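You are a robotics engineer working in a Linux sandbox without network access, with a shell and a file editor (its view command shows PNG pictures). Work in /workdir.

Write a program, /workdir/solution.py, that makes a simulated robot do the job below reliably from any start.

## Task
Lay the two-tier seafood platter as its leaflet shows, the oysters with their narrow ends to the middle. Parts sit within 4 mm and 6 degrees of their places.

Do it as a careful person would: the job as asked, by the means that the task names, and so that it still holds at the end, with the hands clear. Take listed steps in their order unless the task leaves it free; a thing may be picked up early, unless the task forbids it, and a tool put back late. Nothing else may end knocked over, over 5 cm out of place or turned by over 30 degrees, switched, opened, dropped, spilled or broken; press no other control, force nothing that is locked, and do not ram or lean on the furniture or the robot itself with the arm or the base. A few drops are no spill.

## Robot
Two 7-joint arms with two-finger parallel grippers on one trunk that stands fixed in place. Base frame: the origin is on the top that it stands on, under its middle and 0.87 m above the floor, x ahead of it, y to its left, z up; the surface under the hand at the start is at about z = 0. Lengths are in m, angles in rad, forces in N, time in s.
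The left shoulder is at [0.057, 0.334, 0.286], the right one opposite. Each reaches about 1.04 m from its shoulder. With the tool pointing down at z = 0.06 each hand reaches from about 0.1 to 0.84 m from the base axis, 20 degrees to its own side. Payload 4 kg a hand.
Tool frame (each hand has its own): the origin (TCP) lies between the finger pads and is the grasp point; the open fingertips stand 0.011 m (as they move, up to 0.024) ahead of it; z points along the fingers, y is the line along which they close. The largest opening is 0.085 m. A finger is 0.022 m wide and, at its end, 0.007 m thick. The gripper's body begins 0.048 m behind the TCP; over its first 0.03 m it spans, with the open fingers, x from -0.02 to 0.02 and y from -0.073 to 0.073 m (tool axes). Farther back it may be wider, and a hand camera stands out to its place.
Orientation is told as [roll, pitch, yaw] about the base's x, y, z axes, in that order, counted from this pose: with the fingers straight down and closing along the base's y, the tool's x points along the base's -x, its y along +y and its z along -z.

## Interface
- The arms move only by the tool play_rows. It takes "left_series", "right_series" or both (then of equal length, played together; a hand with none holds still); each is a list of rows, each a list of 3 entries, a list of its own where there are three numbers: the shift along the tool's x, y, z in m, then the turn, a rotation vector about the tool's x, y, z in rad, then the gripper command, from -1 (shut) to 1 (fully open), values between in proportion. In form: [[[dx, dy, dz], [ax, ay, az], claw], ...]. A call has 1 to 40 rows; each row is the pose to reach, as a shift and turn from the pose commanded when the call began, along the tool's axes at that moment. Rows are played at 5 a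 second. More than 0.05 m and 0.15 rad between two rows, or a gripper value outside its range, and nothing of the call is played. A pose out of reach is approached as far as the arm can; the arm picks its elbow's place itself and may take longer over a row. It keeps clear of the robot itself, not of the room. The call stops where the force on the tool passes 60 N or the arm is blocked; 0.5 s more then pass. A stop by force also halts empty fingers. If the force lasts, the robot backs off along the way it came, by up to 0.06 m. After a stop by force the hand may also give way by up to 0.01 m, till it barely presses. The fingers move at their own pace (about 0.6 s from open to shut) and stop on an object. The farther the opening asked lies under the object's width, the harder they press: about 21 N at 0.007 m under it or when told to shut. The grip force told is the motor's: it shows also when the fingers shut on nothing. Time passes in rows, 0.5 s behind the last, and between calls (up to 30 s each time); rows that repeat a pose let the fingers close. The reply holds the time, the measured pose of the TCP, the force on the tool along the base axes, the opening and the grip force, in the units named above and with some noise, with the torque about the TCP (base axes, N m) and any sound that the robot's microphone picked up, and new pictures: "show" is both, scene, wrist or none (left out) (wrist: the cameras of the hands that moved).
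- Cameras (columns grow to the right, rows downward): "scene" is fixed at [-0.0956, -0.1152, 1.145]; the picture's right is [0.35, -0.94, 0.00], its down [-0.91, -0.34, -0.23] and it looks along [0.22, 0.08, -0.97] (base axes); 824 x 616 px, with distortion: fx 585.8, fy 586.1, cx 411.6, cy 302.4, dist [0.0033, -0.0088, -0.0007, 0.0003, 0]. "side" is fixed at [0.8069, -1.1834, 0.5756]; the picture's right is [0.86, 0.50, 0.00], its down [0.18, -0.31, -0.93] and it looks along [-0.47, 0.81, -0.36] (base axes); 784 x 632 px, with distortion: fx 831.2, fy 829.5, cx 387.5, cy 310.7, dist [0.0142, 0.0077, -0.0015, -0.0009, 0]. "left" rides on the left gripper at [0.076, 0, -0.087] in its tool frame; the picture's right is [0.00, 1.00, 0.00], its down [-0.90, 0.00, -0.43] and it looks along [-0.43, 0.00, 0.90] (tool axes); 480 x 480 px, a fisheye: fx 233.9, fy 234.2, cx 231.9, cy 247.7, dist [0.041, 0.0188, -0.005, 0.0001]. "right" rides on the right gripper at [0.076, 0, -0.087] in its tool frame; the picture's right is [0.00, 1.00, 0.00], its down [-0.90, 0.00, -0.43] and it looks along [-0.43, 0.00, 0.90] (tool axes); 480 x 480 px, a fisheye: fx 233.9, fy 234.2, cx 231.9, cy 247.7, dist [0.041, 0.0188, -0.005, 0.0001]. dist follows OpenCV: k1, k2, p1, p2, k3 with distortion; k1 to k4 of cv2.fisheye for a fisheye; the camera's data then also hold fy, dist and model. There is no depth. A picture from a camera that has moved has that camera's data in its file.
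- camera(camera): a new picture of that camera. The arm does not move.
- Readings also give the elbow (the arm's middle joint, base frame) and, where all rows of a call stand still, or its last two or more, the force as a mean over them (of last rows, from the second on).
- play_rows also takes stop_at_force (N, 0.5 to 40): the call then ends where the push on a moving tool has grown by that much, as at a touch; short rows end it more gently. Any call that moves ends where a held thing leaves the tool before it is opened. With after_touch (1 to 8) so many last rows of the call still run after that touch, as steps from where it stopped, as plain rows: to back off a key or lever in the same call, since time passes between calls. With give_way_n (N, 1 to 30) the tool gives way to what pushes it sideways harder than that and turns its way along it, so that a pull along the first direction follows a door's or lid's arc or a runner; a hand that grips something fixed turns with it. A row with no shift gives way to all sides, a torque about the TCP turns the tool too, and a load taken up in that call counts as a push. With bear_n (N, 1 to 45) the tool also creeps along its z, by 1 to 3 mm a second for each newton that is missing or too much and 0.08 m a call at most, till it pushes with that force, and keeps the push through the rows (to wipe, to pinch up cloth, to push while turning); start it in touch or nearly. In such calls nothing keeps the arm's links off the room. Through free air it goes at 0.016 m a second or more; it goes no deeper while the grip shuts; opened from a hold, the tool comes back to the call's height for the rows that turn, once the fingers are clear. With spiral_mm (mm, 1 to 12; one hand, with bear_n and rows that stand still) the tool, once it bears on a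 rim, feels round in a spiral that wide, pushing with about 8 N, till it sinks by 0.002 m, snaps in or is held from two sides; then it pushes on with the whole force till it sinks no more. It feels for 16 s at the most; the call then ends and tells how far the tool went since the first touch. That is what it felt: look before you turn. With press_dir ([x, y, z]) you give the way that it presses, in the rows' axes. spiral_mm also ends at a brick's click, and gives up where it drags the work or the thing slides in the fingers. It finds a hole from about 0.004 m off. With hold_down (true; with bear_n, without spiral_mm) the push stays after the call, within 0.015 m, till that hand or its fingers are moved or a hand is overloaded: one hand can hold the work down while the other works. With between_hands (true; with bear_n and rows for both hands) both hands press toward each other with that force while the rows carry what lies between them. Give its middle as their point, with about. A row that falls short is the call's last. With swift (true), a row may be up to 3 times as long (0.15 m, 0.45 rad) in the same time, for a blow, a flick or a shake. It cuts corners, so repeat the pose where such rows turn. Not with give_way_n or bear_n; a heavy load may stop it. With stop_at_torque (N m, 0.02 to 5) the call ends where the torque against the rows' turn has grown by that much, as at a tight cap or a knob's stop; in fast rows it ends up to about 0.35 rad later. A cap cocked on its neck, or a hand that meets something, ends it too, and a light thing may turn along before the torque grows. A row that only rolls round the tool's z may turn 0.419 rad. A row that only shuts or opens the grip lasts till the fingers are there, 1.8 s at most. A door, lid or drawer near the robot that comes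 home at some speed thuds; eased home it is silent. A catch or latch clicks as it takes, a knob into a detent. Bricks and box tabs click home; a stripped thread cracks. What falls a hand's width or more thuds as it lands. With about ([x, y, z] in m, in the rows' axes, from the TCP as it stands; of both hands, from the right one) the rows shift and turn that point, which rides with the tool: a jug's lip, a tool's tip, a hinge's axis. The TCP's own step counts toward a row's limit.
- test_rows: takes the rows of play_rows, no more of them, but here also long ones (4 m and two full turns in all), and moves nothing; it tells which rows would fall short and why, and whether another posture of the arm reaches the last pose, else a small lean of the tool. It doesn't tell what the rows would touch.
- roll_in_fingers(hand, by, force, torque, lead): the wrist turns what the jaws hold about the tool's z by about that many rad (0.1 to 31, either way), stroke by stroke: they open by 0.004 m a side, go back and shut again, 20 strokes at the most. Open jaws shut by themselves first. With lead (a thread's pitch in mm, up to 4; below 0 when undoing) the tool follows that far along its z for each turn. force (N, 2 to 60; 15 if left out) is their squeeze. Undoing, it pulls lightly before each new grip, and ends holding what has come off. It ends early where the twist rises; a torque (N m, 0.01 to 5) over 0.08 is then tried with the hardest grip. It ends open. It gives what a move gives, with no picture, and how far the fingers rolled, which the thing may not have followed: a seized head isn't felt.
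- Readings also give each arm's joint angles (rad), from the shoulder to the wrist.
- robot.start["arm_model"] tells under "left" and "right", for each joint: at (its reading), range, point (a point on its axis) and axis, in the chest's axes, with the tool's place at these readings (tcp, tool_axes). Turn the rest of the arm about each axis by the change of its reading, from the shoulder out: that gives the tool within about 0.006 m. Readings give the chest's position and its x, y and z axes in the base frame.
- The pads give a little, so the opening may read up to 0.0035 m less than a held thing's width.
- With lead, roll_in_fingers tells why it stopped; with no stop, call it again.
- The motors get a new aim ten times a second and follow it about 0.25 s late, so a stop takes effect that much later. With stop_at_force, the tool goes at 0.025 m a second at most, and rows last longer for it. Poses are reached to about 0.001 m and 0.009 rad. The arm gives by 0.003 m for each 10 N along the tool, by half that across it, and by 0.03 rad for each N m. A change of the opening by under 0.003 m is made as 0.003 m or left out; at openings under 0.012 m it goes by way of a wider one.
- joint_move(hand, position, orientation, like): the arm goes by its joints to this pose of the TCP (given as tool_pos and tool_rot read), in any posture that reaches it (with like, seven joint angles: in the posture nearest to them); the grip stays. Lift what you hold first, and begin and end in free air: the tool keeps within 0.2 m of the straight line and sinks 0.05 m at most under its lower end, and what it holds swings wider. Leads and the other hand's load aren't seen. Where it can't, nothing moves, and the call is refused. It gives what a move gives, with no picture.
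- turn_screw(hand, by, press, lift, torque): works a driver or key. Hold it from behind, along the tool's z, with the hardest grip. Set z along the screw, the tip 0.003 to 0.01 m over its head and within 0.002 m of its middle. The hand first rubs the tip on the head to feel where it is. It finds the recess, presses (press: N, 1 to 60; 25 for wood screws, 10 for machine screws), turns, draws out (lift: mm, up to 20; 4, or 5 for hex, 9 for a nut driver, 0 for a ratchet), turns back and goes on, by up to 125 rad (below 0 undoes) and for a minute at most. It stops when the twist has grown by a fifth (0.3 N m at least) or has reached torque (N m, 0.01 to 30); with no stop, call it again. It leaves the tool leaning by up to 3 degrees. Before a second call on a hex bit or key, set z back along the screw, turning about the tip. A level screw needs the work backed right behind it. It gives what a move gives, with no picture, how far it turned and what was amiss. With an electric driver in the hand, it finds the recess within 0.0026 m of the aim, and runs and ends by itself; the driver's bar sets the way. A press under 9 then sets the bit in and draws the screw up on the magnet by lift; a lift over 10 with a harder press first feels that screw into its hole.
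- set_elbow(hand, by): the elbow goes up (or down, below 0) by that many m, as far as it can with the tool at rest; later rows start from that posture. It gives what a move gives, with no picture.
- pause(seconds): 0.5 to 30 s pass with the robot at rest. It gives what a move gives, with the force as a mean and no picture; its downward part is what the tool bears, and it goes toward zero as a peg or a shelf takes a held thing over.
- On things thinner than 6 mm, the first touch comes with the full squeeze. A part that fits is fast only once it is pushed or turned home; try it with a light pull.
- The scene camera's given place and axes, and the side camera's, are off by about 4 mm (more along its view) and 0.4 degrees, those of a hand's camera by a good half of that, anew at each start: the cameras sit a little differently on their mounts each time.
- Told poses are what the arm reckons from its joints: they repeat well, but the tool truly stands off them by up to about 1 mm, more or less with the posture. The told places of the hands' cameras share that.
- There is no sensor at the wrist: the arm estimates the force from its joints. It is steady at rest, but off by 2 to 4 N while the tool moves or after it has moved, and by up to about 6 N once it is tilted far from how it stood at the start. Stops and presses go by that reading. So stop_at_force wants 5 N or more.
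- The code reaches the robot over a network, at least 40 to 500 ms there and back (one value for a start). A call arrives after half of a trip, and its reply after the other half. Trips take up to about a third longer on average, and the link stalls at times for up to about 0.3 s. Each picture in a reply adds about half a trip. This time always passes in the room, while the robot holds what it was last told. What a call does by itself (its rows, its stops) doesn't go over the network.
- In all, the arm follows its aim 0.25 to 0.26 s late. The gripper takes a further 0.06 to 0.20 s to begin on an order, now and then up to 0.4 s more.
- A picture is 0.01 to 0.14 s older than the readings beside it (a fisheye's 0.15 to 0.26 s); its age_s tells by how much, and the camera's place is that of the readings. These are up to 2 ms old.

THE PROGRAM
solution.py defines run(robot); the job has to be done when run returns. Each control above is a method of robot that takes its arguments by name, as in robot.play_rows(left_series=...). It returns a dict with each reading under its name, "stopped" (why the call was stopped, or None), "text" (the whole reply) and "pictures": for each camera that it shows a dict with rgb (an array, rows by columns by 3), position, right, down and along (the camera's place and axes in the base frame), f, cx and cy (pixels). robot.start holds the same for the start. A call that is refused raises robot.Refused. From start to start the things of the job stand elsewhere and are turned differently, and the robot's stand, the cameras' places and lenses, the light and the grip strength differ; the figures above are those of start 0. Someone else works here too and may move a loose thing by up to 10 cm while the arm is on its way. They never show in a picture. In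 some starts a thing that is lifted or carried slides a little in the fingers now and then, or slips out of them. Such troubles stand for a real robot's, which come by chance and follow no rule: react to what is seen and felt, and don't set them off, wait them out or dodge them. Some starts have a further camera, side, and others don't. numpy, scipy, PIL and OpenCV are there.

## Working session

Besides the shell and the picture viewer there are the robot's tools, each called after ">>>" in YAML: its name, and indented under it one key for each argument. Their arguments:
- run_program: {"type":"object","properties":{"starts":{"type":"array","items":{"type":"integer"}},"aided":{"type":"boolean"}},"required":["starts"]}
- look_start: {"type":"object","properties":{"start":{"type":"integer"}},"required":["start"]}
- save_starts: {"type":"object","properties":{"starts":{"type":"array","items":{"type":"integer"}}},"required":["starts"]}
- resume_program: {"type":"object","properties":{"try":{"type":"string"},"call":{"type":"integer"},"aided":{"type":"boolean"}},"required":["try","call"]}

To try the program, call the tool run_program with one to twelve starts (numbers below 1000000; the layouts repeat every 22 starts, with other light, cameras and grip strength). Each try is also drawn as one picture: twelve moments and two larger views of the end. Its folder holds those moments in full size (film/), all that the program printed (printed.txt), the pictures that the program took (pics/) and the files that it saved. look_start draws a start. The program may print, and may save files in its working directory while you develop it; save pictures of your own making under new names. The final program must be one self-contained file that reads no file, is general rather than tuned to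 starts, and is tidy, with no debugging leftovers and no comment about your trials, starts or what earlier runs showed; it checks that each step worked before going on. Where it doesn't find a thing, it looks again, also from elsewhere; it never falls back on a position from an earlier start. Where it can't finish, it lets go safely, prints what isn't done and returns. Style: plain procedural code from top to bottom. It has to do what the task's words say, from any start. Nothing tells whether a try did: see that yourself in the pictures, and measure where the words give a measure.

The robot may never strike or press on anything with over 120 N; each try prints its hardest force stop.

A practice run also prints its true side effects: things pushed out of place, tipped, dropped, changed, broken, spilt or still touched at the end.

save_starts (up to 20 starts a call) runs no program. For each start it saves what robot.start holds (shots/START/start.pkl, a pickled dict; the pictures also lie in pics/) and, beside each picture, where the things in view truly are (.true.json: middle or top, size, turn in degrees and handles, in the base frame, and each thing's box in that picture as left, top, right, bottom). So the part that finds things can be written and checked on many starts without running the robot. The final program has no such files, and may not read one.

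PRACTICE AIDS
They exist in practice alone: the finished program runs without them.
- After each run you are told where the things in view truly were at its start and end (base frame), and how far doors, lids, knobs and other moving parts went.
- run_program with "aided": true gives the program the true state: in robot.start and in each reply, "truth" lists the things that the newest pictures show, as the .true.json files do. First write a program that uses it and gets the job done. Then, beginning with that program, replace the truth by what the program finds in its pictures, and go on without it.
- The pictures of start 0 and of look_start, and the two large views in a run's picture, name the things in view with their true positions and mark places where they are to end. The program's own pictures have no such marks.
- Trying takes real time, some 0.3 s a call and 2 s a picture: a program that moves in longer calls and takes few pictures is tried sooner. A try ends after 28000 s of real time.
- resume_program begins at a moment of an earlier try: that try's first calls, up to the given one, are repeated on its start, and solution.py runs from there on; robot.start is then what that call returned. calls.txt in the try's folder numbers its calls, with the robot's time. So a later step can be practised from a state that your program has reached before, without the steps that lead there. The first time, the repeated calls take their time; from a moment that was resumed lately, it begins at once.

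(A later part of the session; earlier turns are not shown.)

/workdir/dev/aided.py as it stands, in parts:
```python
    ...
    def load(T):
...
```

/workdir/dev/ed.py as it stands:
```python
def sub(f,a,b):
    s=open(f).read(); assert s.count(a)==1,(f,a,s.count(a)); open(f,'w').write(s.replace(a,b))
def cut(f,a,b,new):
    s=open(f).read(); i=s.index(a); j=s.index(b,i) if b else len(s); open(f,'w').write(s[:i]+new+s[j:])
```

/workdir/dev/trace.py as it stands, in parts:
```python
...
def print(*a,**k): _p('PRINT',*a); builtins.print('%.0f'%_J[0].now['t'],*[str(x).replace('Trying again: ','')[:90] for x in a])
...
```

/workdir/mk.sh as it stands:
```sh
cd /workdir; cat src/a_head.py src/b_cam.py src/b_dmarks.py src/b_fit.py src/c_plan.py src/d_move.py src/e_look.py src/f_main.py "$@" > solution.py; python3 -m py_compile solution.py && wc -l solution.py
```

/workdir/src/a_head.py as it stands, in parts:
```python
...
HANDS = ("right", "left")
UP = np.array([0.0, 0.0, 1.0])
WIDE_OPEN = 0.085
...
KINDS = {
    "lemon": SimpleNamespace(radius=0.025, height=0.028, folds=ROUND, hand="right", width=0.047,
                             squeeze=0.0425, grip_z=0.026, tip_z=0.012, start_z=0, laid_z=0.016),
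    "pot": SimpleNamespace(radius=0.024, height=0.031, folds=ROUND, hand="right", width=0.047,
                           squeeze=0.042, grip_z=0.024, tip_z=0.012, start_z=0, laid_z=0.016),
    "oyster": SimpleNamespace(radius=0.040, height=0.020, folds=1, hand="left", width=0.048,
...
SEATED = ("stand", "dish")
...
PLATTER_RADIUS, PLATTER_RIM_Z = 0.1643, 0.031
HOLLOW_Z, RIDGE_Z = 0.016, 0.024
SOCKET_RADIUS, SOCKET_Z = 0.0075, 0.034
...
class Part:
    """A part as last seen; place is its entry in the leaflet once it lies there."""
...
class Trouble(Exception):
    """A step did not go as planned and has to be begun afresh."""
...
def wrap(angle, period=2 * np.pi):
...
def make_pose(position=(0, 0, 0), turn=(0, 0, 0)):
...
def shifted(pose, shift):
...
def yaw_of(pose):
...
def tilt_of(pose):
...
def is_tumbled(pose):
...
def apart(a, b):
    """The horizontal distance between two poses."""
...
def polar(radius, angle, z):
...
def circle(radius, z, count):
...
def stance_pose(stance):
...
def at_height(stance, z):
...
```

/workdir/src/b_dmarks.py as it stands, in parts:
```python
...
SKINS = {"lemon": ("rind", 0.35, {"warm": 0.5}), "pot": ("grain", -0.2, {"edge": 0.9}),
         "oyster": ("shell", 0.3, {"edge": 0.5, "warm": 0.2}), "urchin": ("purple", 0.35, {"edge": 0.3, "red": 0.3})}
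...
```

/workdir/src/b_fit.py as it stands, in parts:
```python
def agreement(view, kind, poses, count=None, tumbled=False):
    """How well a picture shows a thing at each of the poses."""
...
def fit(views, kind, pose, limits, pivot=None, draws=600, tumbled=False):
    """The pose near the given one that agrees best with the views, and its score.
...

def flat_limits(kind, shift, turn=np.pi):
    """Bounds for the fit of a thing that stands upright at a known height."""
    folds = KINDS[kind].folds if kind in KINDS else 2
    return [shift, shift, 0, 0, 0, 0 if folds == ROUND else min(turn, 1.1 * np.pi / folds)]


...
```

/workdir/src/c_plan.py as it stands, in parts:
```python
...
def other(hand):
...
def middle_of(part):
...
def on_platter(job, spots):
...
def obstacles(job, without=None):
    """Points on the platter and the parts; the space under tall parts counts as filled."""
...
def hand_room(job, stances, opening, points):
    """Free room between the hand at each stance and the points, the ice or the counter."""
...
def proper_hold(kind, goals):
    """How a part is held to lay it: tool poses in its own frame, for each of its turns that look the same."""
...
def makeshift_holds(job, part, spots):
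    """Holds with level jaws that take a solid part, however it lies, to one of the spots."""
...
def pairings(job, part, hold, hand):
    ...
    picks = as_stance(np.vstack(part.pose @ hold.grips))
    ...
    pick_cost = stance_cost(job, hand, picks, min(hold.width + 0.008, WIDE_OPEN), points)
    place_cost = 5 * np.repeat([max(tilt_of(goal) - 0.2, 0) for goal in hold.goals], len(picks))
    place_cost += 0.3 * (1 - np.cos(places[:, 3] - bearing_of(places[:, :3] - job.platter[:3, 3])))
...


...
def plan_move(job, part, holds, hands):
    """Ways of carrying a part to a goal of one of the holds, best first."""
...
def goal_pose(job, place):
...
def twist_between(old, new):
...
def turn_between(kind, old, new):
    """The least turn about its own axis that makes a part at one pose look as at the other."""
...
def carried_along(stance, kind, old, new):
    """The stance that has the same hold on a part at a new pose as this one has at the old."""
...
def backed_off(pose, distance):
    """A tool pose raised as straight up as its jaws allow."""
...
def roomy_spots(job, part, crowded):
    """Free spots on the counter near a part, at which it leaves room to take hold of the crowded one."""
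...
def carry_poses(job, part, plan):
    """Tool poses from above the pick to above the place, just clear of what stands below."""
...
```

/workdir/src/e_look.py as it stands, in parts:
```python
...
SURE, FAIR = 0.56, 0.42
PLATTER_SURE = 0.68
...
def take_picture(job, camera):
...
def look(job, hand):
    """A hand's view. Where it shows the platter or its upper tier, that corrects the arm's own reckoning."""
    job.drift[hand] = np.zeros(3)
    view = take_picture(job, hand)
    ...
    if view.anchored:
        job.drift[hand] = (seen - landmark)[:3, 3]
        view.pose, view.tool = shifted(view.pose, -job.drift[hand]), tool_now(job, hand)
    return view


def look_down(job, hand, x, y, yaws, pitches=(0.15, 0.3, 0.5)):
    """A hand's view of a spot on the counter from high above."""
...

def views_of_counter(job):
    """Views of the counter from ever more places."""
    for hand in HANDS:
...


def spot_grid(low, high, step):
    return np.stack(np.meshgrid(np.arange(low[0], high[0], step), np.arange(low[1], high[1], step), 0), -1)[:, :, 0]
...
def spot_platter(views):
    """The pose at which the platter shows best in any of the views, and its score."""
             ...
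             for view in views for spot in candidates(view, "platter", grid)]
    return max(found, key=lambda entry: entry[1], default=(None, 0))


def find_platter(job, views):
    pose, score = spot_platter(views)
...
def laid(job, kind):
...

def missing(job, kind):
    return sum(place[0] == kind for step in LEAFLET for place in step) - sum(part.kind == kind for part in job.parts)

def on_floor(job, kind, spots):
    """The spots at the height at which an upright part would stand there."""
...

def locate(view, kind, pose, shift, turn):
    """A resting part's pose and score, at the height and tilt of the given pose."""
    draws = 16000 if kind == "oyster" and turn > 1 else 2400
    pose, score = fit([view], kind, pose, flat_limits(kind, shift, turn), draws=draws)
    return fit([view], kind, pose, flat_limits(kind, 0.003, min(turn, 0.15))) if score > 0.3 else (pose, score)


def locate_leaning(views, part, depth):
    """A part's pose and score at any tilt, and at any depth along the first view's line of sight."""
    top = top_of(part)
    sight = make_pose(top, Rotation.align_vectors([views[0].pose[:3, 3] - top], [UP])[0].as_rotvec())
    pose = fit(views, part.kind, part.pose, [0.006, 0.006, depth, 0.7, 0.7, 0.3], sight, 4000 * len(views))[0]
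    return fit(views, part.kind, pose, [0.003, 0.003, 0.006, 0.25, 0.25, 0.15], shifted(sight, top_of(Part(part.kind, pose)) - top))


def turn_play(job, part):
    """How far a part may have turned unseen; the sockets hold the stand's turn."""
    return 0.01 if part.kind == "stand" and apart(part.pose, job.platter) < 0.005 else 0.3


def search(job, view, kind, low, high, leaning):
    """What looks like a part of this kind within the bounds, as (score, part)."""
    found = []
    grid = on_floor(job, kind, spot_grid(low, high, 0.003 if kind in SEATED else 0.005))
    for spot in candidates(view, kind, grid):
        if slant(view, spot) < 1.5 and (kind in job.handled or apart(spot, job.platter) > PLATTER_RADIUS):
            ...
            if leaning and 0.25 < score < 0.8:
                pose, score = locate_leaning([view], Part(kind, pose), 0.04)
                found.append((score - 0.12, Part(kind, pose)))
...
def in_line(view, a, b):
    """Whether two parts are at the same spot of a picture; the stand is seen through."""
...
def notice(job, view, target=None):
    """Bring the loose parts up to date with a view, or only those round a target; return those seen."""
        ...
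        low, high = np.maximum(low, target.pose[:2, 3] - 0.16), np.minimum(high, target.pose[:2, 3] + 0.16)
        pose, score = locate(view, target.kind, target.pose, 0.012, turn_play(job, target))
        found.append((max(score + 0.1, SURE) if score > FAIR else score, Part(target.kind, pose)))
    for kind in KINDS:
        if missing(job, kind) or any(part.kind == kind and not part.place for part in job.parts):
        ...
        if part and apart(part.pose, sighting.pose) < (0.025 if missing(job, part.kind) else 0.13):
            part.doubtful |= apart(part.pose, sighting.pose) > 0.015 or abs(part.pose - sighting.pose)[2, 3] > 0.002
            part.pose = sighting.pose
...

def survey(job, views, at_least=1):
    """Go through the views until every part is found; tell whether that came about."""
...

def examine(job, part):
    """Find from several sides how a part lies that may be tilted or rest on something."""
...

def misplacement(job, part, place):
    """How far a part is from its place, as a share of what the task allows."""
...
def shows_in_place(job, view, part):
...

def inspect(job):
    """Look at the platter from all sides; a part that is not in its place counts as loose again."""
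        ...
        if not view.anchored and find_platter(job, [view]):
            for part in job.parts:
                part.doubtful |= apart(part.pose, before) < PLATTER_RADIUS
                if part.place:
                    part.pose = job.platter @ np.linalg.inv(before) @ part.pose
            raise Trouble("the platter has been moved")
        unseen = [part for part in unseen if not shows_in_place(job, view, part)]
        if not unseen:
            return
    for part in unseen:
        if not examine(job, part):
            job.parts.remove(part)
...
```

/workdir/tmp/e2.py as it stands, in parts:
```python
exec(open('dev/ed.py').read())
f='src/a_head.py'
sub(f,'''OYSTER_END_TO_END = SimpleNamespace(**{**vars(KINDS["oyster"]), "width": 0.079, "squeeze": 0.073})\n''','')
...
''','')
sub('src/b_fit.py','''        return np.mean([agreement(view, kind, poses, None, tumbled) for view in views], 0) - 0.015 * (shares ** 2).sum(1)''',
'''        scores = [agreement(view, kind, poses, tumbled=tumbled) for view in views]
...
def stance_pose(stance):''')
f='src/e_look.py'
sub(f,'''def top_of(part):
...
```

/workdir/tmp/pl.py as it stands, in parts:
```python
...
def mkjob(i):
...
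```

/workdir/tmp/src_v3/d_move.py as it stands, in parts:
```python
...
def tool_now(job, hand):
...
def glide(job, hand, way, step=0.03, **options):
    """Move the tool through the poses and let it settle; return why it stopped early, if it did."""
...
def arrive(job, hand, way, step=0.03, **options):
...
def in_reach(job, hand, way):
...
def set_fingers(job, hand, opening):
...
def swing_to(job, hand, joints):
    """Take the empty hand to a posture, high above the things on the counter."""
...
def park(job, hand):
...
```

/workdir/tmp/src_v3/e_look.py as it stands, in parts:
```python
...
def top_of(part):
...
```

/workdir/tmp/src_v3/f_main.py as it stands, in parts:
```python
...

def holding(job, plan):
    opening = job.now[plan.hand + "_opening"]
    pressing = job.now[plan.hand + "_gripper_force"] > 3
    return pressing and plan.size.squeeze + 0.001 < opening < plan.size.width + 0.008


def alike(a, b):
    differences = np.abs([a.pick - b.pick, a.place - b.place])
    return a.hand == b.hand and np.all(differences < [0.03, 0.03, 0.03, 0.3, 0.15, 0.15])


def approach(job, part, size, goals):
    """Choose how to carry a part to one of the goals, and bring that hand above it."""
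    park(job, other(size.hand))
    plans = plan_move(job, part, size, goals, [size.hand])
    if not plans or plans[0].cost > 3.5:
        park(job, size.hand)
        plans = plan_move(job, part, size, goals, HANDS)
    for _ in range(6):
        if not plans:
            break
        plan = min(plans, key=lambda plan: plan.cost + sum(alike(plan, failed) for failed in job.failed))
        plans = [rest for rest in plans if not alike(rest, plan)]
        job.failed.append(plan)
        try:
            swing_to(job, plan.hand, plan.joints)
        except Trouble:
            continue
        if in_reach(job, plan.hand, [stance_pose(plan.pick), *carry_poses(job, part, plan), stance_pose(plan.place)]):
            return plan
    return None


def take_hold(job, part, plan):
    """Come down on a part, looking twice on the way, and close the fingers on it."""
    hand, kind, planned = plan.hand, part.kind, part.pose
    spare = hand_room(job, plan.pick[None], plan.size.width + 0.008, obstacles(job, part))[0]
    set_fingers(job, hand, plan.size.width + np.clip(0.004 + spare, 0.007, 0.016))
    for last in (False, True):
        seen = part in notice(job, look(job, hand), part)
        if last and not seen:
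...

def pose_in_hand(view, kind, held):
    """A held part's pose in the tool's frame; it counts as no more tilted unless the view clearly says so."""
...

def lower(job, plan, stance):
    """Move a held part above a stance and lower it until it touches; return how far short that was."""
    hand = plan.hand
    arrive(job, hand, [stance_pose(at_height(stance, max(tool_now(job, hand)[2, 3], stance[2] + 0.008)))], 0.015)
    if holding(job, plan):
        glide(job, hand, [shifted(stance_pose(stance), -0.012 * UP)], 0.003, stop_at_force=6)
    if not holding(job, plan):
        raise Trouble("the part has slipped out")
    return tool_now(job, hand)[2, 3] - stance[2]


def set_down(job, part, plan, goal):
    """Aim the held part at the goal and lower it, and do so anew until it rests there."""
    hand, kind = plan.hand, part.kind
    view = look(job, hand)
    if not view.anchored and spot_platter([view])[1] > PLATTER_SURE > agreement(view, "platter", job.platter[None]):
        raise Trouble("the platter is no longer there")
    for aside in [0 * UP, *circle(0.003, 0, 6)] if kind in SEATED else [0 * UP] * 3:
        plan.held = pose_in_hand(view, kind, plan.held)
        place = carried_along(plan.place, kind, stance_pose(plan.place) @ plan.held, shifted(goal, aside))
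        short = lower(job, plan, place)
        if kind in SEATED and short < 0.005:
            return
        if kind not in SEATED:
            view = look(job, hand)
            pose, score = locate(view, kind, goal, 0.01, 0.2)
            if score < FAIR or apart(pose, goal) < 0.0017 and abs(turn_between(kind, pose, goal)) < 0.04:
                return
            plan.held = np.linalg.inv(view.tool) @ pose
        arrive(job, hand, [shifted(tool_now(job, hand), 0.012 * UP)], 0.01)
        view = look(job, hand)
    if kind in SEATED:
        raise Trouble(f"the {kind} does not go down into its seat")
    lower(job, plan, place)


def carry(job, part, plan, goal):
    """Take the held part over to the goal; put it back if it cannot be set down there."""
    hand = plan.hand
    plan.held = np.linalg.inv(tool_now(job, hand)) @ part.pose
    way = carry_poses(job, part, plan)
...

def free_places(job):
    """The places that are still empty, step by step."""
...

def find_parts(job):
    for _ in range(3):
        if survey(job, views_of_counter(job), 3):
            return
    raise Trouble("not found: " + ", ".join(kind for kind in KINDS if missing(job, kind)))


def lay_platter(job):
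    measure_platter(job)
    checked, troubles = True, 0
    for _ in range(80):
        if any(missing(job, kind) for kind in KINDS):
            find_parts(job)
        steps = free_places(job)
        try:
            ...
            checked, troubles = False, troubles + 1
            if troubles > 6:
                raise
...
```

```bash
cd /workdir && cat > tmp/e3.py <<'E'
exec(open('dev/ed.py').read())
f='src/e_look.py'
sub(f,'''    """A hand's view. Where it shows the platter or its upper tier, that corrects the arm's own reckoning."""
''','''    """A hand's view. The platter in it corrects the arm's reckoning; the dish, which has play, does so by half."""
''')
sub(f,"job.drift[hand] = (seen - landmark)[:3, 3]\n","job.drift[hand] = (seen - landmark)[:3, 3] * (0.5 if kind == \"dish\" else 1)\n")
cut(f,'def views_of_counter','def spot_grid','''def lookouts(job):
    """Spots spread over the counter, a little different each time, with the hand that gets there."""
    x, y = job.platter[:2, 3]
    posts = [("right", 0.17, -0.15), ("right", 0.2, -0.47), ("right", 0.47, y - 0.33), ("right", x, y - 0.15),
             ("left", 0.17, 0.12), ("left", 0.42, y + 0.33), ("left", 0.2, y + 0.4), ("left", x, y + 0.15)]
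    job.rounds += 1
    return [(hand, make_pose([x, y, 0] + polar(0.04, 2 * job.rounds, 0))) for hand, x, y in posts]


def views_of_counter(job):
    """Views of the counter from ever more places."""
    for hand in HANDS:
        park(job, hand)
    yield take_picture(job, "scene")
    for hand in HANDS:
        yield look(job, hand)
    for hand, post in lookouts(job):
        try:
            yield look_down(job, hand, *post[:2, 3], np.arange(-3, 3, 0.4))
        except Trouble:
            continue


''')
cut(f,'def locate(view','def search(','''def locate(view, kind, pose, shift, turn):
    """A resting part's pose and score, at the height and tilt of the given pose."""
    draws, tumbled = 16000 if kind == "oyster" and turn > 1 else 2400, is_tumbled(pose)
    pose, score = fit([view], kind, pose, flat_limits(kind, shift, turn), draws=draws, tumbled=tumbled)
    if score < 0.3:
        return pose, score
    return fit([view], kind, pose, flat_limits(kind, 0.003, min(turn, 0.15)), tumbled=tumbled)


def locate_leaning(views, part):
    """A leaning part's pose and score, at any depth along the first view's line of sight."""
    sight = Rotation.align_vectors([views[0].pose[:3, 3] - top_of(part)], [UP])[0].as_rotvec()
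    pose = part.pose
    for limits, draws in (([0.006, 0.006, 0.04, 0.7, 0.7, 0.3], 4000 * len(views)),
                          ([0.003, 0.003, 0.006, 0.25, 0.25, 0.15], 600)):
        pose, score = fit(views, part.kind, pose, limits, make_pose(top_of(Part(part.kind, pose)), sight), draws)
    return pose, score


def turn_play(job, part):
    """How far a part may have turned unseen; the sockets hold the stand, and a tumbled part hides its turn."""
    return 0.01 if is_tumbled(part.pose) or part.kind == "stand" and apart(part.pose, job.platter) < 0.005 else 0.3


''')
sub(f,"locate_leaning([view], Part(kind, pose), 0.04)","locate_leaning([view], Part(kind, pose))")
sub(f,'''        pose, score = locate(view, target.kind, target.pose, 0.012, turn_play(job, target))
        found.append((max(score + 0.1, SURE) if score > FAIR else score, Part(target.kind, pose)))
''','''    for part in job.parts:
        if part is target or is_astray(part):
            pose, score = locate(view, part.kind, part.pose, 0.012, turn_play(job, part))
            if score > FAIR - 0.07 * is_astray(part):
                found.append((score + (0.4 if is_astray(part) else 0.15), Part(part.kind, pose)))
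''')
sub(f,'''def missing(job, kind):''','''def is_astray(part):
    """Whether a part lies loose on the platter, on another part or askew."""
    return not part.place and (part.pose[2, 3] > 0.009 or tilt_of(part.pose) > 0.2)


def missing(job, kind):''')
sub(f,"abs(part.pose - sighting.pose)[2, 3] > 0.002","abs(part.pose - sighting.pose)[2, 3] > 0.005")
cut(f,'def examine(','def misplacement','''def best_of(fits):
    return max(fits, key=lambda entry: entry[1], default=(None, 0))


def best_sighting(job, view, part):
    """Where a view most likely shows the top of a part that may have moved, and the score of that."""
    kind, middle = part.kind, part.pose[:2, 3]
    pose, score = locate(view, kind, part.pose, 0.008, turn_play(job, part))
    found = [(score + 0.1, Part(kind, pose))] + search(job, view, kind, middle - 0.14, middle + 0.14, True)
    return best_of((sighting.pose, score - 0.4 * apart(sighting.pose, part.pose)) for score, sighting in found
                   if not any(in_line(view, sighting, known) for known in job.parts if known is not part))


def locate_by_top(job, part, sightings):
    """The pose that fits several sightings of a part's top; upright, unless they clearly say otherwise."""
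    kind, play, (poses, views) = part.kind, turn_play(job, part), zip(*sightings)
    leaning, gain = best_of(locate_leaning(views[n:] + views[:n], Part(kind, pose)) for n, pose in enumerate(poses))
    spot = on_floor(job, kind, top_of(Part(kind, leaning)))
    turn = yaw_of(part.pose if kind == "stand" and play < 0.1 else leaning) * UP
    upright, score = best_of(fit(views, kind, make_pose(at_height(spot, z), turn), flat_limits(kind, 0.004, play))
                             for z in ([spot[2]] if spot[2] > BOARD_Z else [0, BOARD_Z]))
    return (leaning, gain) if gain > score + 0.08 else (upright, score)


def locate_tumbled(job, part, views):
    """The pose and score of a solid part that lies any way up, not far from where it was."""
    kind, middle = part.kind, part.pose[:2, 3]
    to_middle = make_pose(KINDS[kind].height / 2 * UP)
    to_foot = np.linalg.inv(to_middle)
    others = KDTree([middle_of(known) for known in job.parts if known is not part])

    def refine(centred, shift, turns, draws):
        pose, score = fit(views, kind, centred @ to_foot, [shift] * 3 + turns, centred, draws, tumbled=True)
        return pose @ to_middle, score * (others.query((pose @ to_middle)[:3, 3])[0] > 0.022)

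    spots = on_floor(job, kind, spot_grid(middle - 0.18, middle + 0.18, 0.005)).reshape(-1, 3) + 0.018 * UP
    spots = spots[others.query(spots)[0] > 0.03]
    lies = [make_pose(turn=[np.pi, 0, 0]), *turns_round(8)[:4] @ make_pose(turn=[np.pi / 2, 0, 0])]
    poses = [shifted(lie, spots) for lie in lies]
    rough = [sum(agreement(view, kind, group @ to_foot, 3, tumbled=True) for view in views) for group in poses]
    poses, found = np.vstack(poses)[np.argsort(-np.ravel(rough))], []
    for _ in range(5):
        found.append(refine(poses[0], 0.015, [3, 3, 3], 6000))
        poses = poses[np.linalg.norm((poses - poses[0])[:, :3, 3], axis=1) > 0.03]
    pose = best_of(found)[0]
    if kind == "oyster":
        pose = best_of(refine(pose @ end @ make_pose(turn=[roll, 0, 0]), 0.007, [0.5, 0.4, 0.4], 2000)
                       for end in turns_round(2) for roll in np.arange(8) * np.pi / 4)[0]
    else:
        pose = refine(pose, 0.004, [3, 3, 3], 8000)[0]
    pose, score = refine(pose, 0.003, [0.4, 0.4, 0.6], 1500)
    return pose @ to_foot, score


def examine(job, part):
    """Find from several sides how a part lies that may have moved or tumbled; tell whether it was found."""
    views, sightings = [], []
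    for view in views_round(job, part.pose):
        views.append(view)
        pose, score = best_sighting(job, view, part)
        if score > FAIR + 0.05:
            sightings.append((pose, view))
        if len(sightings) == 3:
            break
    pose, score = locate_by_top(job, part, sightings) if len(sightings) > 1 else (None, 0)
    if part.kind in SKINS and len(views) > 1 and (score < SURE or is_tumbled(pose)):
        other_pose, other_score = locate_tumbled(job, part, views[:4])
        if other_score > max(score + 0.07, FAIR + 0.04):
            pose, score = other_pose, other_score
    if score > FAIR:
        part.pose, part.doubtful = pose, False
    return score > FAIR


''')
sub(f,"    return max(found, key=lambda entry: entry[1], default=(None, 0))\n\n\ndef find_platter","    return best_of(found)\n\n\ndef find_platter")
s=open(f).read(); blk='''def best_of(fits):
    return max(fits, key=lambda entry: entry[1], default=(None, 0))


'''
open(f,'w').write(s.replace(blk,''))
sub('src/b_fit.py','def flat_limits',blk+'def flat_limits')
cut(f,'def inspect(job):','    for part in unseen:\n        if not examine','''def check_platter(job, view):
    """Make sure that the platter stands where it did; if not, follow it and begin afresh."""
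    before = job.platter
    pose, score = spot_platter([view])
    if score < PLATTER_SURE or apart(pose, before) < 0.002 and abs(wrap(twist_between(before, pose), np.pi)) < 0.017:
        return
    find_platter(job, [view])
    for part in job.parts:
        if part.place:
            part.pose = job.platter @ np.linalg.inv(before) @ part.pose
        elif apart(part.pose, before) < PLATTER_RADIUS:
            part.doubtful = True
    raise Trouble("the platter has been moved")


def inspect(job):
    """Look at the platter from all sides; a part that is not in its place counts as loose again."""
    unseen = [part for part in job.parts if part.place and part.kind != "stand"]
    for hand, bearing in (("right", -1.1), ("left", 2.1), ("left", 0.9), ("right", -2.2)):
        eye = shifted(job.platter, polar(0.17 if laid(job, "dish") else 0.12, bearing, 0))
        view = look_down(job, hand, *eye[:2, 3], bearing + np.linspace(-0.8, 0.8, 7), [0.35])
        check_platter(job, view)
        unseen = [part for part in unseen if not shows_in_place(job, view, part)]
        if not unseen:
            return
''')
f='src/a_head.py'
sub(f,"HOLLOW_Z, RIDGE_Z = 0.016, 0.024","BOARD_Z, HOLLOW_Z, RIDGE_Z = 0.004, 0.016, 0.024")

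f='src/f_main.py'
cut(f,'def holding(','def pose_in_hand','''def holding(job, plan):
    opening = job.now[plan.hand + "_opening"]
    pressing = job.now[plan.hand + "_gripper_force"] > 3
    return pressing and job.opening[plan.hand] + 0.0007 < opening < plan.hold.width + 0.008


def alike(a, b):
    differences = np.abs([a.pick - b.pick, a.place - b.place])
    return a.hand == b.hand and np.all(differences < [0.03, 0.03, 0.03, 0.3, 0.15, 0.15])


def approach(job, part, holds):
    """Choose how to carry a part with one of the holds, and bring that hand above it."""
    hand = KINDS[part.kind].hand
    park(job, other(hand))
    plans = plan_move(job, part, holds, [hand])
    if not plans or plans[0].cost > 3.5:
        park(job, hand)
        plans = plan_move(job, part, holds, HANDS)
    for _ in range(6):
        if not plans:
            break
        plan = min(plans, key=lambda plan: plan.cost + sum(alike(plan, failed) for failed in job.failed))
        plans = [rest for rest in plans if not alike(rest, plan)]
        job.failed.append(plan)
        try:
            swing_to(job, plan.hand, plan.joints)
        except Trouble:
            continue
        if in_reach(job, plan.hand, [stance_pose(plan.pick), *carry_poses(job, part, plan), stance_pose(plan.place)]):
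            return plan
    return None


def take_hold(job, part, plan):
    """Come down on a part, looking twice on the way, and close the fingers on it."""
    hand, kind, planned = plan.hand, part.kind, part.pose
    spare = hand_room(job, plan.pick[None], min(plan.hold.width + 0.008, WIDE_OPEN), obstacles(job, part))[0]
    set_fingers(job, hand, plan.hold.width + np.clip(0.004 + spare, 0.007, 0.016))
    for last in (False, True):
        seen = part in notice(job, look(job, hand), part)
        if last and not seen:
            raise Trouble(f"the {kind} is no longer there")
        pick = carried_along(plan.pick, kind, planned, part.pose)
        room = hand_room(job, pick[None], job.opening[hand], obstacles(job, part))[0]
        if part.doubtful or abs(pick[3] - plan.pick[3]) > 0.15 or room <= 0:
            raise Trouble(f"things round the {kind} have moved")
        way = [backed_off(stance_pose(pick), distance) for distance in ((0.035, 0) if last else (0.045,))]
        arrive(job, hand, way, 0.005, stop_at_force=10)
    plan.pick = pick
    for squeeze in plan.hold.squeezes:
        set_fingers(job, hand, squeeze)
        if job.now[hand + "_gripper_force"] > 6:
            break
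    limits = flat_limits(kind, 0.005, min(turn_play(job, part), 0.1))
    pose, score = (part.pose, 1) if is_tumbled(part.pose) else fit([look(job, hand)], kind, part.pose, limits)
    if not holding(job, plan) or score < 0.3:
        raise Trouble(f"the grip on the {kind} is not good")
    part.pose = pose


''')
cut(f,'def lower(','def free_places','''def lower(job, plan, stance):
    """Move a held part above a stance and lower it until it touches; return how far short that was."""
    hand = plan.hand
    short = max(tool_now(job, hand)[2, 3] - stance[2], 0.008)
    arrive(job, hand, [shifted(stance_pose(stance), short * UP)], 0.015)
    for attempt in range(4):
        if holding(job, plan):
            glide(job, hand, [shifted(stance_pose(stance), -0.012 * UP)], 0.003, stop_at_force=6)
        if not holding(job, plan):
            raise Trouble("the part has slipped out")
        before, short = short, tool_now(job, hand)[2, 3] - stance[2]
        if short < 0.005 or attempt and before - short < 0.002:
            break
    return short


def set_down(job, part, plan):
    """Aim the held part at its goal and lower it, and do so anew until it rests there."""
    hand, kind, goal = plan.hand, part.kind, plan.goal
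    view = look(job, hand)
    if not view.anchored:
        check_platter(job, view)
    for aside in [0 * UP, *circle(0.003, 0, 6)] if kind in SEATED else [0 * UP] * 3:
        plan.held = pose_in_hand(view, kind, plan.held)
        place = carried_along(plan.place, kind, stance_pose(plan.place) @ plan.held, shifted(goal, aside))
        short = lower(job, plan, place)
        if kind in SEATED and short < 0.005:
            return
        if kind not in SEATED:
            if short > 0.012:
                raise Trouble(f"something is in the way of the {kind}")
            view = look(job, hand)
            pose, score = locate(view, kind, goal, 0.01, 0.2)
            if score < SURE or apart(pose, goal) < 0.0017 and abs(turn_between(kind, pose, goal)) < 0.04:
                return
            plan.held = np.linalg.inv(view.tool) @ pose
        arrive(job, hand, [shifted(tool_now(job, hand), 0.012 * UP)], 0.01)
        view = look(job, hand)
    if kind in SEATED:
        raise Trouble(f"the {kind} does not go down into its seat")
    lower(job, plan, place)


def carry(job, part, plan):
    """Take the held part over to its goal; put it back if it cannot be set down there."""
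    hand = plan.hand
    plan.held = np.linalg.inv(tool_now(job, hand)) @ part.pose
    way = carry_poses(job, part, plan)
    job.handled.add(part.kind)
    try:
        arrive(job, hand, way[:1], 0.015)
        if part.kind in SEATED:
            plan.held = pose_in_hand(look(job, hand), part.kind, plan.held)
        arrive(job, hand, way[1:])
        if on_platter(job, plan.goal[:, 3]):
            set_down(job, part, plan)
        else:
            lower(job, plan, plan.place)
    except Trouble:
        if holding(job, plan):
            nearest = np.argmin([apart(pose, tool_now(job, hand)) for pose in way])
            glide(job, hand, way[nearest::-1])
            lower(job, plan, carried_along(plan.pick, part.kind, stance_pose(plan.pick) @ plan.held, part.pose))
        raise
    finally:
        pose = tool_now(job, hand) @ plan.held
        part.pose = make_pose(on_floor(job, part.kind, pose[:3, 3]), yaw_of(pose) * UP)


def move_part(job, part, plan):
    """Pick a part up, put it down at its goal and see where it has come to rest."""
    hand = plan.hand
    try:
        take_hold(job, part, plan)
        carry(job, part, plan)
    finally:
        part.doubtful = True
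        if job.opening[hand] < plan.hold.width:
            set_fingers(job, hand, max(plan.hold.width, job.now[hand + "_opening"] - 0.004) + 0.01)
        glide(job, hand, [backed_off(tool_now(job, hand), 0.045)], 0.012)
    pose, score = locate(look(job, hand), part.kind, part.pose, 0.008, turn_play(job, part))
    if score > (FAIR if part.kind in SEATED else SURE):
        part.pose, part.doubtful = pose, False


# ----------------------------------------------------------------- the job

def make_room(job, crowded):
    """Set a part that cannot be taken to its place upright on a free spot, or else one of its neighbours."""
    near = [part for part in job.parts if part.shifts < 5 and apart(part.pose, crowded.pose) < 0.2
            and (not part.place or part.kind in SKINS and apart(part.pose, crowded.pose) < 0.09)]
    for part in sorted(near, key=lambda part: apart(part.pose, crowded.pose) + 0.02 * part.shifts):
        spots = roomy_spots(job, part, crowded)
        if not spots:
            continue
        if part.kind in SKINS:
            holds = makeshift_holds(job, part, spots)
        else:
            holds = [proper_hold(part.kind, [make_pose(spot, yaw_of(part.pose) * UP) for spot in spots])]
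        plan = approach(job, part, holds)
        if plan:
            part.place, part.shifts = None, part.shifts + 1
            move_part(job, part, plan)
            part.doubtful = True
            return
    raise Trouble(f"the {crowded.kind} cannot be reached")


def make_sure(job, part):
    """Clear up any doubt about how a part lies."""
    if part.doubtful and not examine(job, part):
        job.parts.remove(part)
        raise Trouble(f"the {part.kind} is not where it was")


def places_for(job, part, places):
    """Those of the places to which a part can go straight away."""
    fitting = [place for place in places if place[0] == part.kind and not is_tumbled(part.pose)]
    fitting = [place for place in fitting if apart(goal_pose(job, place), part.pose) < 0.02] or fitting
    room = 0.05 if part.kind == "urchin" else 0.058
    return [place for place in fitting if all(known.place or apart(known.pose, goal_pose(job, place)) > room
                                              for known in job.parts if known is not part)]


def lay_one(job, places):
    """Lay one part in one of the free places of a step; parts that lie astray come first."""
    loose = [part for part in job.parts if not part.place]
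    for part in loose:
        make_sure(job, part)
    due = sorted((part for part in loose if part.kind in [place[0] for place in places]),
                 key=lambda part: apart(part.pose, make_pose(job.arms[KINDS[part.kind].hand].shoulder)))
    due = sorted(filter(is_astray, loose), key=lambda part: -middle_of(part)[2]) or due
    for part in due:
        fitting = places_for(job, part, places)
        if any(misplacement(job, part, place) < 0.5 for place in fitting):
            break
        goals = [goal_pose(job, place) for place in fitting]
        plan = goals and approach(job, part, [proper_hold(part.kind, goals)])
        if plan:
            move_part(job, part, plan)
            make_sure(job, part)
            break
    else:
        return make_room(job, due[0])
    place = min(fitting, key=lambda place: apart(goal_pose(job, place), part.pose))
    job.tries[place] = job.tries.get(place, 0) + 1
    if misplacement(job, part, place) > min(0.42 + 0.08 * job.tries[place], 0.75):
        part.doubtful = True
        raise Trouble(f"the {part.kind} is not in its place yet")
    part.place = place
    job.failed.clear()


''')
cut(f,'def find_parts','def lay_platter','''def find_parts(job):
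    """Search the whole counter for the parts that are missing, and more closely for one that has fallen."""
    for _ in range(3):
        if survey(job, views_of_counter(job)):
            return
        for _, post in lookouts(job):
            for part in [Part(kind, post) for kind in job.handled if missing(job, kind)]:
                if examine(job, part):
                    job.parts.append(part)
    if not all_found(job):
        raise Trouble("not found: " + ", ".join(kind for kind in KINDS if missing(job, kind)))


''')
sub(f,"        if any(missing(job, kind) for kind in KINDS):\n            find_parts","        if not all_found(job):\n            find_parts")
sub(f,"troubles > 6","troubles > 9")
f='src/e_look.py'
cut(f,'def survey(','def best_sighting','''def survey(job, views):
    """Go through three views or more, until every part is found; tell whether that came about."""
    for count, view in enumerate(views, 1):
        notice(job, view)
        if count >= 3 and all_found(job):
            return True
    return False


''')
sub(f,'def on_floor(','''def all_found(job):
    return not any(missing(job, kind) for kind in KINDS)


def on_floor(''')
E
python3 tmp/e3.py && cat > tmp/t6.py <<'E'
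exec(open('/workdir/tmp/pl.py').read().split("if __name__")[0])
D=pickle.load(open('tmp/odd.pkl','rb')); R={}
for i,(k,sel) in list(enumerate(D.items()))[int(sys.argv[1])::2]:
    views=[dv(p) for p in sel]; h=KINDS[k[1]].height/2; t0=time.time(); p=sel[0]
    job=mkjob(int(k[0].split('start')[1])%22); job.platter=p['platter']; job.parts=[Part(*x) for x in p['parts']]; job.handled={k[1]}
    job.parts=[q for q in job.parts if not(q.kind==k[1] and np.linalg.norm(middle_of(q)[:2]-k[2][:2])<0.025)]
    if not missing(job,k[1]):
        tr=[t['centre'] for t in p['truth']] if p['truth'] else [[.327,.475,0.014]]
        c=[q for q in job.parts if q.kind==k[1] and not q.place and KDTree(tr).query(middle_of(q))[0]>0.006 and np.linalg.norm(q.pose[:2,3]-k[2][:2])<0.2]
        if c: job.parts.remove(min(c,key=lambda q:np.linalg.norm(q.pose[:2,3]-k[2][:2])))
    part=Part(k[1],make_pose(on_floor(job,k[1],np.array(k[2])+[0.043,-0.036,0]))); job.parts.append(part)
    views_round=lambda *a:views
    ok=examine(job,part); P=part.pose; t1=time.time()
    R[i]=(k,job,len(job.parts)-1)
    txt=''
    if ok:
        spots=roomy_spots(job,part,part); holds=makeshift_holds(job,part,spots); plans=plan_move(job,part,holds,HANDS)
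        txt=f'{len(holds)} holds '+('NONE' if not plans else (lambda q:f'{q.hand} w{q.hold.width*1000:.0f} hc{q.hold.cost:.1f} p{np.degrees(q.pick[4]):.0f}>{np.degrees(q.place[4]):.0f} tilt{np.degrees(tilt_of(q.goal)):.0f} cost{q.cost:.1f} way{apart(q.goal,P):.2f}')(plans[0]))
    print(i,k[1],'true',k[3],k[4],'r%.0f'%(1000*np.linalg.norm(k[2][:2]-job.platter[:2,3])),ok,'fit %.0f %.0f'%(np.degrees(tilt_of(P)),np.degrees(yaw_of(P))),((P[:3]@[0,0,h,1]-k[2])*1000).round(),'%.0fs'%(t1-t0),'|',txt,'%.0fs'%(time.time()-t1),flush=True)
E
export OMP_NUM_THREADS=1; python3 tmp/t6.py 0 > tmp/o1 2>&1 & python3 tmp/t6.py 1 > tmp/o2 2>&1; wait; sort -k2,2 -k4,4n tmp/o1 tmp/o2
```

```text
                                                                                   ~~~~~~~~~^^^^^^^^^^^^^^^^^^^^^^
                                                                                   ~~~~~~~~~^^^^^^^^^^^^^^^^^^^^^^
                                                        ~~~~~~~~^^^^^^^^^^^^^^^^^^^^^^^
                                                        ~~~~~~~~^^^^^^^^^^^^^^^^^^^^^^^
  File "/workdir/src/c_plan.py", line 282, in pairings
  File "/workdir/src/c_plan.py", line 282, in pairings
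  File "/workdir/src/c_plan.py", line 316, in <genexpr>
  File "/workdir/src/c_plan.py", line 316, in <genexpr>
  File "/workdir/src/c_plan.py", line 316, in plan_move
  File "/workdir/src/c_plan.py", line 316, in plan_move
  File "/workdir/tmp/t6.py", line 17, in <module>
  File "/workdir/tmp/t6.py", line 17, in <module>
Traceback (most recent call last):
Traceback (most recent call last):
numpy._core._exceptions._UFuncOutputCastingError: Cannot cast ufunc 'add' output from dtype('float64') to dtype('int64') with casting rule 'same_kind'
numpy._core._exceptions._UFuncOutputCastingError: Cannot cast ufunc 'add' output from dtype('float64') to dtype('int64') with casting rule 'same_kind'
    spots=roomy_spots(job,part,part); holds=makeshift_holds(job,part,spots); plans=plan_move(job,part,holds,HANDS)
    spots=roomy_spots(job,part,part); holds=makeshift_holds(job,part,spots); plans=plan_move(job,part,holds,HANDS)
1 lemon true 23 -23.0 r70 True fit 20 -5 [-0.  1. -1.] 3s | 24 holds right w49 hc0.4 p0>19 tilt5 cost0.8 way0.21 3s
3 oyster true 24 -30.0 r223 True fit 25 -31 [-1.  1. -0.] 6s | 18 holds left w77 hc2.3 p30>54 tilt9 cost4.7 way0.09 1s
```

```bash
cd /workdir && python3 - <<'E'
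exec(open('dev/ed.py').read())
sub('src/c_plan.py',"max(tilt_of(goal) - 0.2, 0) for","max(tilt_of(goal) - 0.2, 0.0) for")
E
export OMP_NUM_THREADS=1; python3 tmp/t6.py 0 > tmp/o1 2>&1 & python3 tmp/t6.py 1 > tmp/o2 2>&1; wait; sort -k2,2 -k4,4n tmp/o1 tmp/o2
```

```text
  drafts = sorted((plan for hold in holds for plan in pairings(job, part, hold, hand)), key=lambda plan: plan.cost)
  drafts = sorted((plan for hold in holds for plan in pairings(job, part, hold, hand)), key=lambda plan: plan.cost)
/workdir/src/c_plan.py:316: UserWarning: Gimbal lock detected. Setting third angle to zero since it is not possible to uniquely determine all angles.
/workdir/src/c_plan.py:316: UserWarning: Gimbal lock detected. Setting third angle to zero since it is not possible to uniquely determine all angles.
0 lemon true 1 163.0 r26 True fit 1 -3 [-1.  0.  1.] 3s | 24 holds right w50 hc0.2 p0>0 tilt1 cost0.2 way0.24 4s
6 lemon true 8 -16.0 r110 False fit 0 0 [ 43. -36.  -2.] 8s |  0s
11 lemon true 11 15.0 r72 True fit 7 1 [0. 0. 1.] 2s | 24 holds right w50 hc0.2 p0>0 tilt7 cost0.2 way0.27 4s
24 lemon true 13 160.0 r107 True fit 0 3 [ 4. -0. -3.] 3s | 24 holds right w49 hc0.0 p15>15 tilt0 cost0.6 way0.24 1s
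1 lemon true 23 -23.0 r70 True fit 20 -5 [-0.  1. -1.] 3s | 24 holds right w49 hc0.4 p0>19 tilt5 cost0.8 way0.21 3s
30 lemon true 61 -64.0 r110 True fit 59 -134 [-1. -1.  2.] 8s | 24 holds right w49 hc0.1 p0>59 tilt0 cost2.6 way0.20 2s
28 lemon true 68 -48.0 r117 True fit 67 99 [0. 0. 0.] 9s | 22 holds right w50 hc0.7 p0>60 tilt7 cost3.6 way0.14 2s
20 lemon true 72 -179.0 r129 True fit 70 51 [ 0. -0.  1.] 9s | 22 holds right w48 hc3.7 p45>-15 tilt29 cost8.9 way0.09 1s
21 lemon true 91 -109.0 r108 True fit 168 22 [108.  46.  -1.] 9s | 24 holds right w50 hc0.6 p-45>60 tilt69 cost8.8 way0.19 5s
19 lemon true 161 0.0 r106 True fit 163 15 [ 0. -0.  3.] 9s | 24 holds right w49 hc0.3 p45>-45 tilt76 cost8.6 way0.11 7s
23 lemon true 161 -5.0 r92 True fit 167 21 [ 1. -0.  3.] 8s | 24 holds right w49 hc0.7 p-45>60 tilt66 cost8.7 way0.19 5s
27 oyster true 0 78.0 r80 True fit 1 78 [ 1. -1. -2.] 5s | 20 holds right w78 hc1.1 p15>14 tilt0 cost5.3 way0.24 1s
31 oyster true 0 125.0 r87 True fit 1 125 [ 0. -0. -2.] 8s | 20 holds right w47 hc0.1 p0>0 tilt1 cost1.6 way0.20 4s
5 oyster true 0 -21.0 r242 True fit 1 -21 [-1. -0. -2.] 7s | 20 holds left w47 hc0.2 p-15>-15 tilt1 cost1.3 way0.06 2s
2 oyster true 2 -147.0 r71 True fit 2 -147 [ 0.  0. -2.] 7s | 20 holds left w47 hc0.1 p0>0 tilt2 cost0.2 way0.24 4s
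26 oyster true 12 78.0 r80 True fit 12 78 [-1. -0. -1.] 6s | 18 holds left w47 hc1.1 p60>51 tilt8 cost5.8 way0.17 2s
25 oyster true 17 -131.0 r136 True fit 18 -131 [1. 1. 0.] 6s | 16 holds left w47 hc3.4 p0>17 tilt6 cost5.0 way0.33 2s
13 oyster true 23 -30.0 r324 True fit 26 -30 [-1. -1.  1.] 10s | 16 holds left w69 hc3.1 p15>-10 tilt7 cost5.5 way0.22 2s
14 oyster true 23 5.0 r293 True fit 26 -30 [-24.  25.   9.] 7s | 16 holds left w69 hc3.1 p15>-10 tilt7 cost4.8 way0.08 2s
3 oyster true 24 -30.0 r223 True fit 25 -31 [-1.  1. -0.] 7s | 18 holds left w77 hc2.3 p30>54 tilt9 cost4.7 way0.09 1s
16 oyster true 29 6.0 r239 True fit 31 6 [-1.  1.  1.] 6s | 14 holds left w78 hc1.4 p15>-15 tilt3 cost2.5 way0.07 2s
15 oyster true 41 2.0 r236 True fit 41 2 [ 0.  1. -0.] 23s | 10 holds left w78 hc1.6 p15>-15 tilt12 cost2.7 way0.07 2s
4 oyster true 46 -22.0 r227 True fit 55 -22 [ 0.  3. -2.] 21s | 10 holds left w77 hc1.7 p30>60 tilt25 cost4.9 way0.07 2s
32 oyster true 65 -9.0 r311 True fit 65 -7 [ 0. -2.  1.] 19s | 8 holds left w77 hc2.1 p0>60 tilt7 cost4.1 way0.09 2s
33 oyster true 66 -9.0 r311 True fit 64 -9 [ 1. -2.  2.] 19s | 8 holds left w76 hc2.2 p0>60 tilt7 cost4.3 way0.09 2s
22 pot true 0 -79.0 r116 True fit 1 -0 [-0.  0. -0.] 3s | 24 holds right w48 hc0.1 p0>0 tilt1 cost0.1 way0.17 3s
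29 pot true 67 -69.0 r122 True fit 68 43 [-0.  0. -0.] 6s | 18 holds right w48 hc0.4 p45>-15 tilt8 cost2.3 way0.12 3s
12 pot true 180 -27.0 r111 True fit 177 35 [-0.  1. -3.] 6s | 24 holds right w48 hc1.5 p60>-45 tilt75 cost10.7 way0.15 7s
7 urchin true 8 -143.0 r106 True fit 7 2 [ 0. -0.  0.] 1s | 24 holds left w46 hc0.9 p15>11 tilt6 cost3.3 way0.15 2s
17 urchin true 29 -139.0 r189 True fit 29 8 [-1.  1. -0.] 4s | 24 holds left w43 hc1.3 p0>15 tilt25 cost3.0 way0.04 3s
10 urchin true 31 -85.0 r202 True fit 31 -13 [-0.  1. -1.] 3s | 24 holds left w45 hc1.5 p0>27 tilt15 cost2.3 way0.09 6s
8 urchin true 33 -149.0 r210 True fit 34 -1 [ 0.  1. -0.] 3s | 24 holds left w46 hc0.7 p-15>15 tilt4 cost2.3 way0.07 6s
18 urchin true 180 -174.0 r213 True fit 29 9 [ 31. -28.   4.] 3s | 24 holds left w43 hc1.3 p0>16 tilt25 cost3.1 way0.04 3s
9 urchin true 180 -165.0 r221 True fit 174 140 [-0. -1.  0.] 8s | 24 holds left w46 hc0.8 p-45>60 tilt72 cost10.2 way0.07 8s
```

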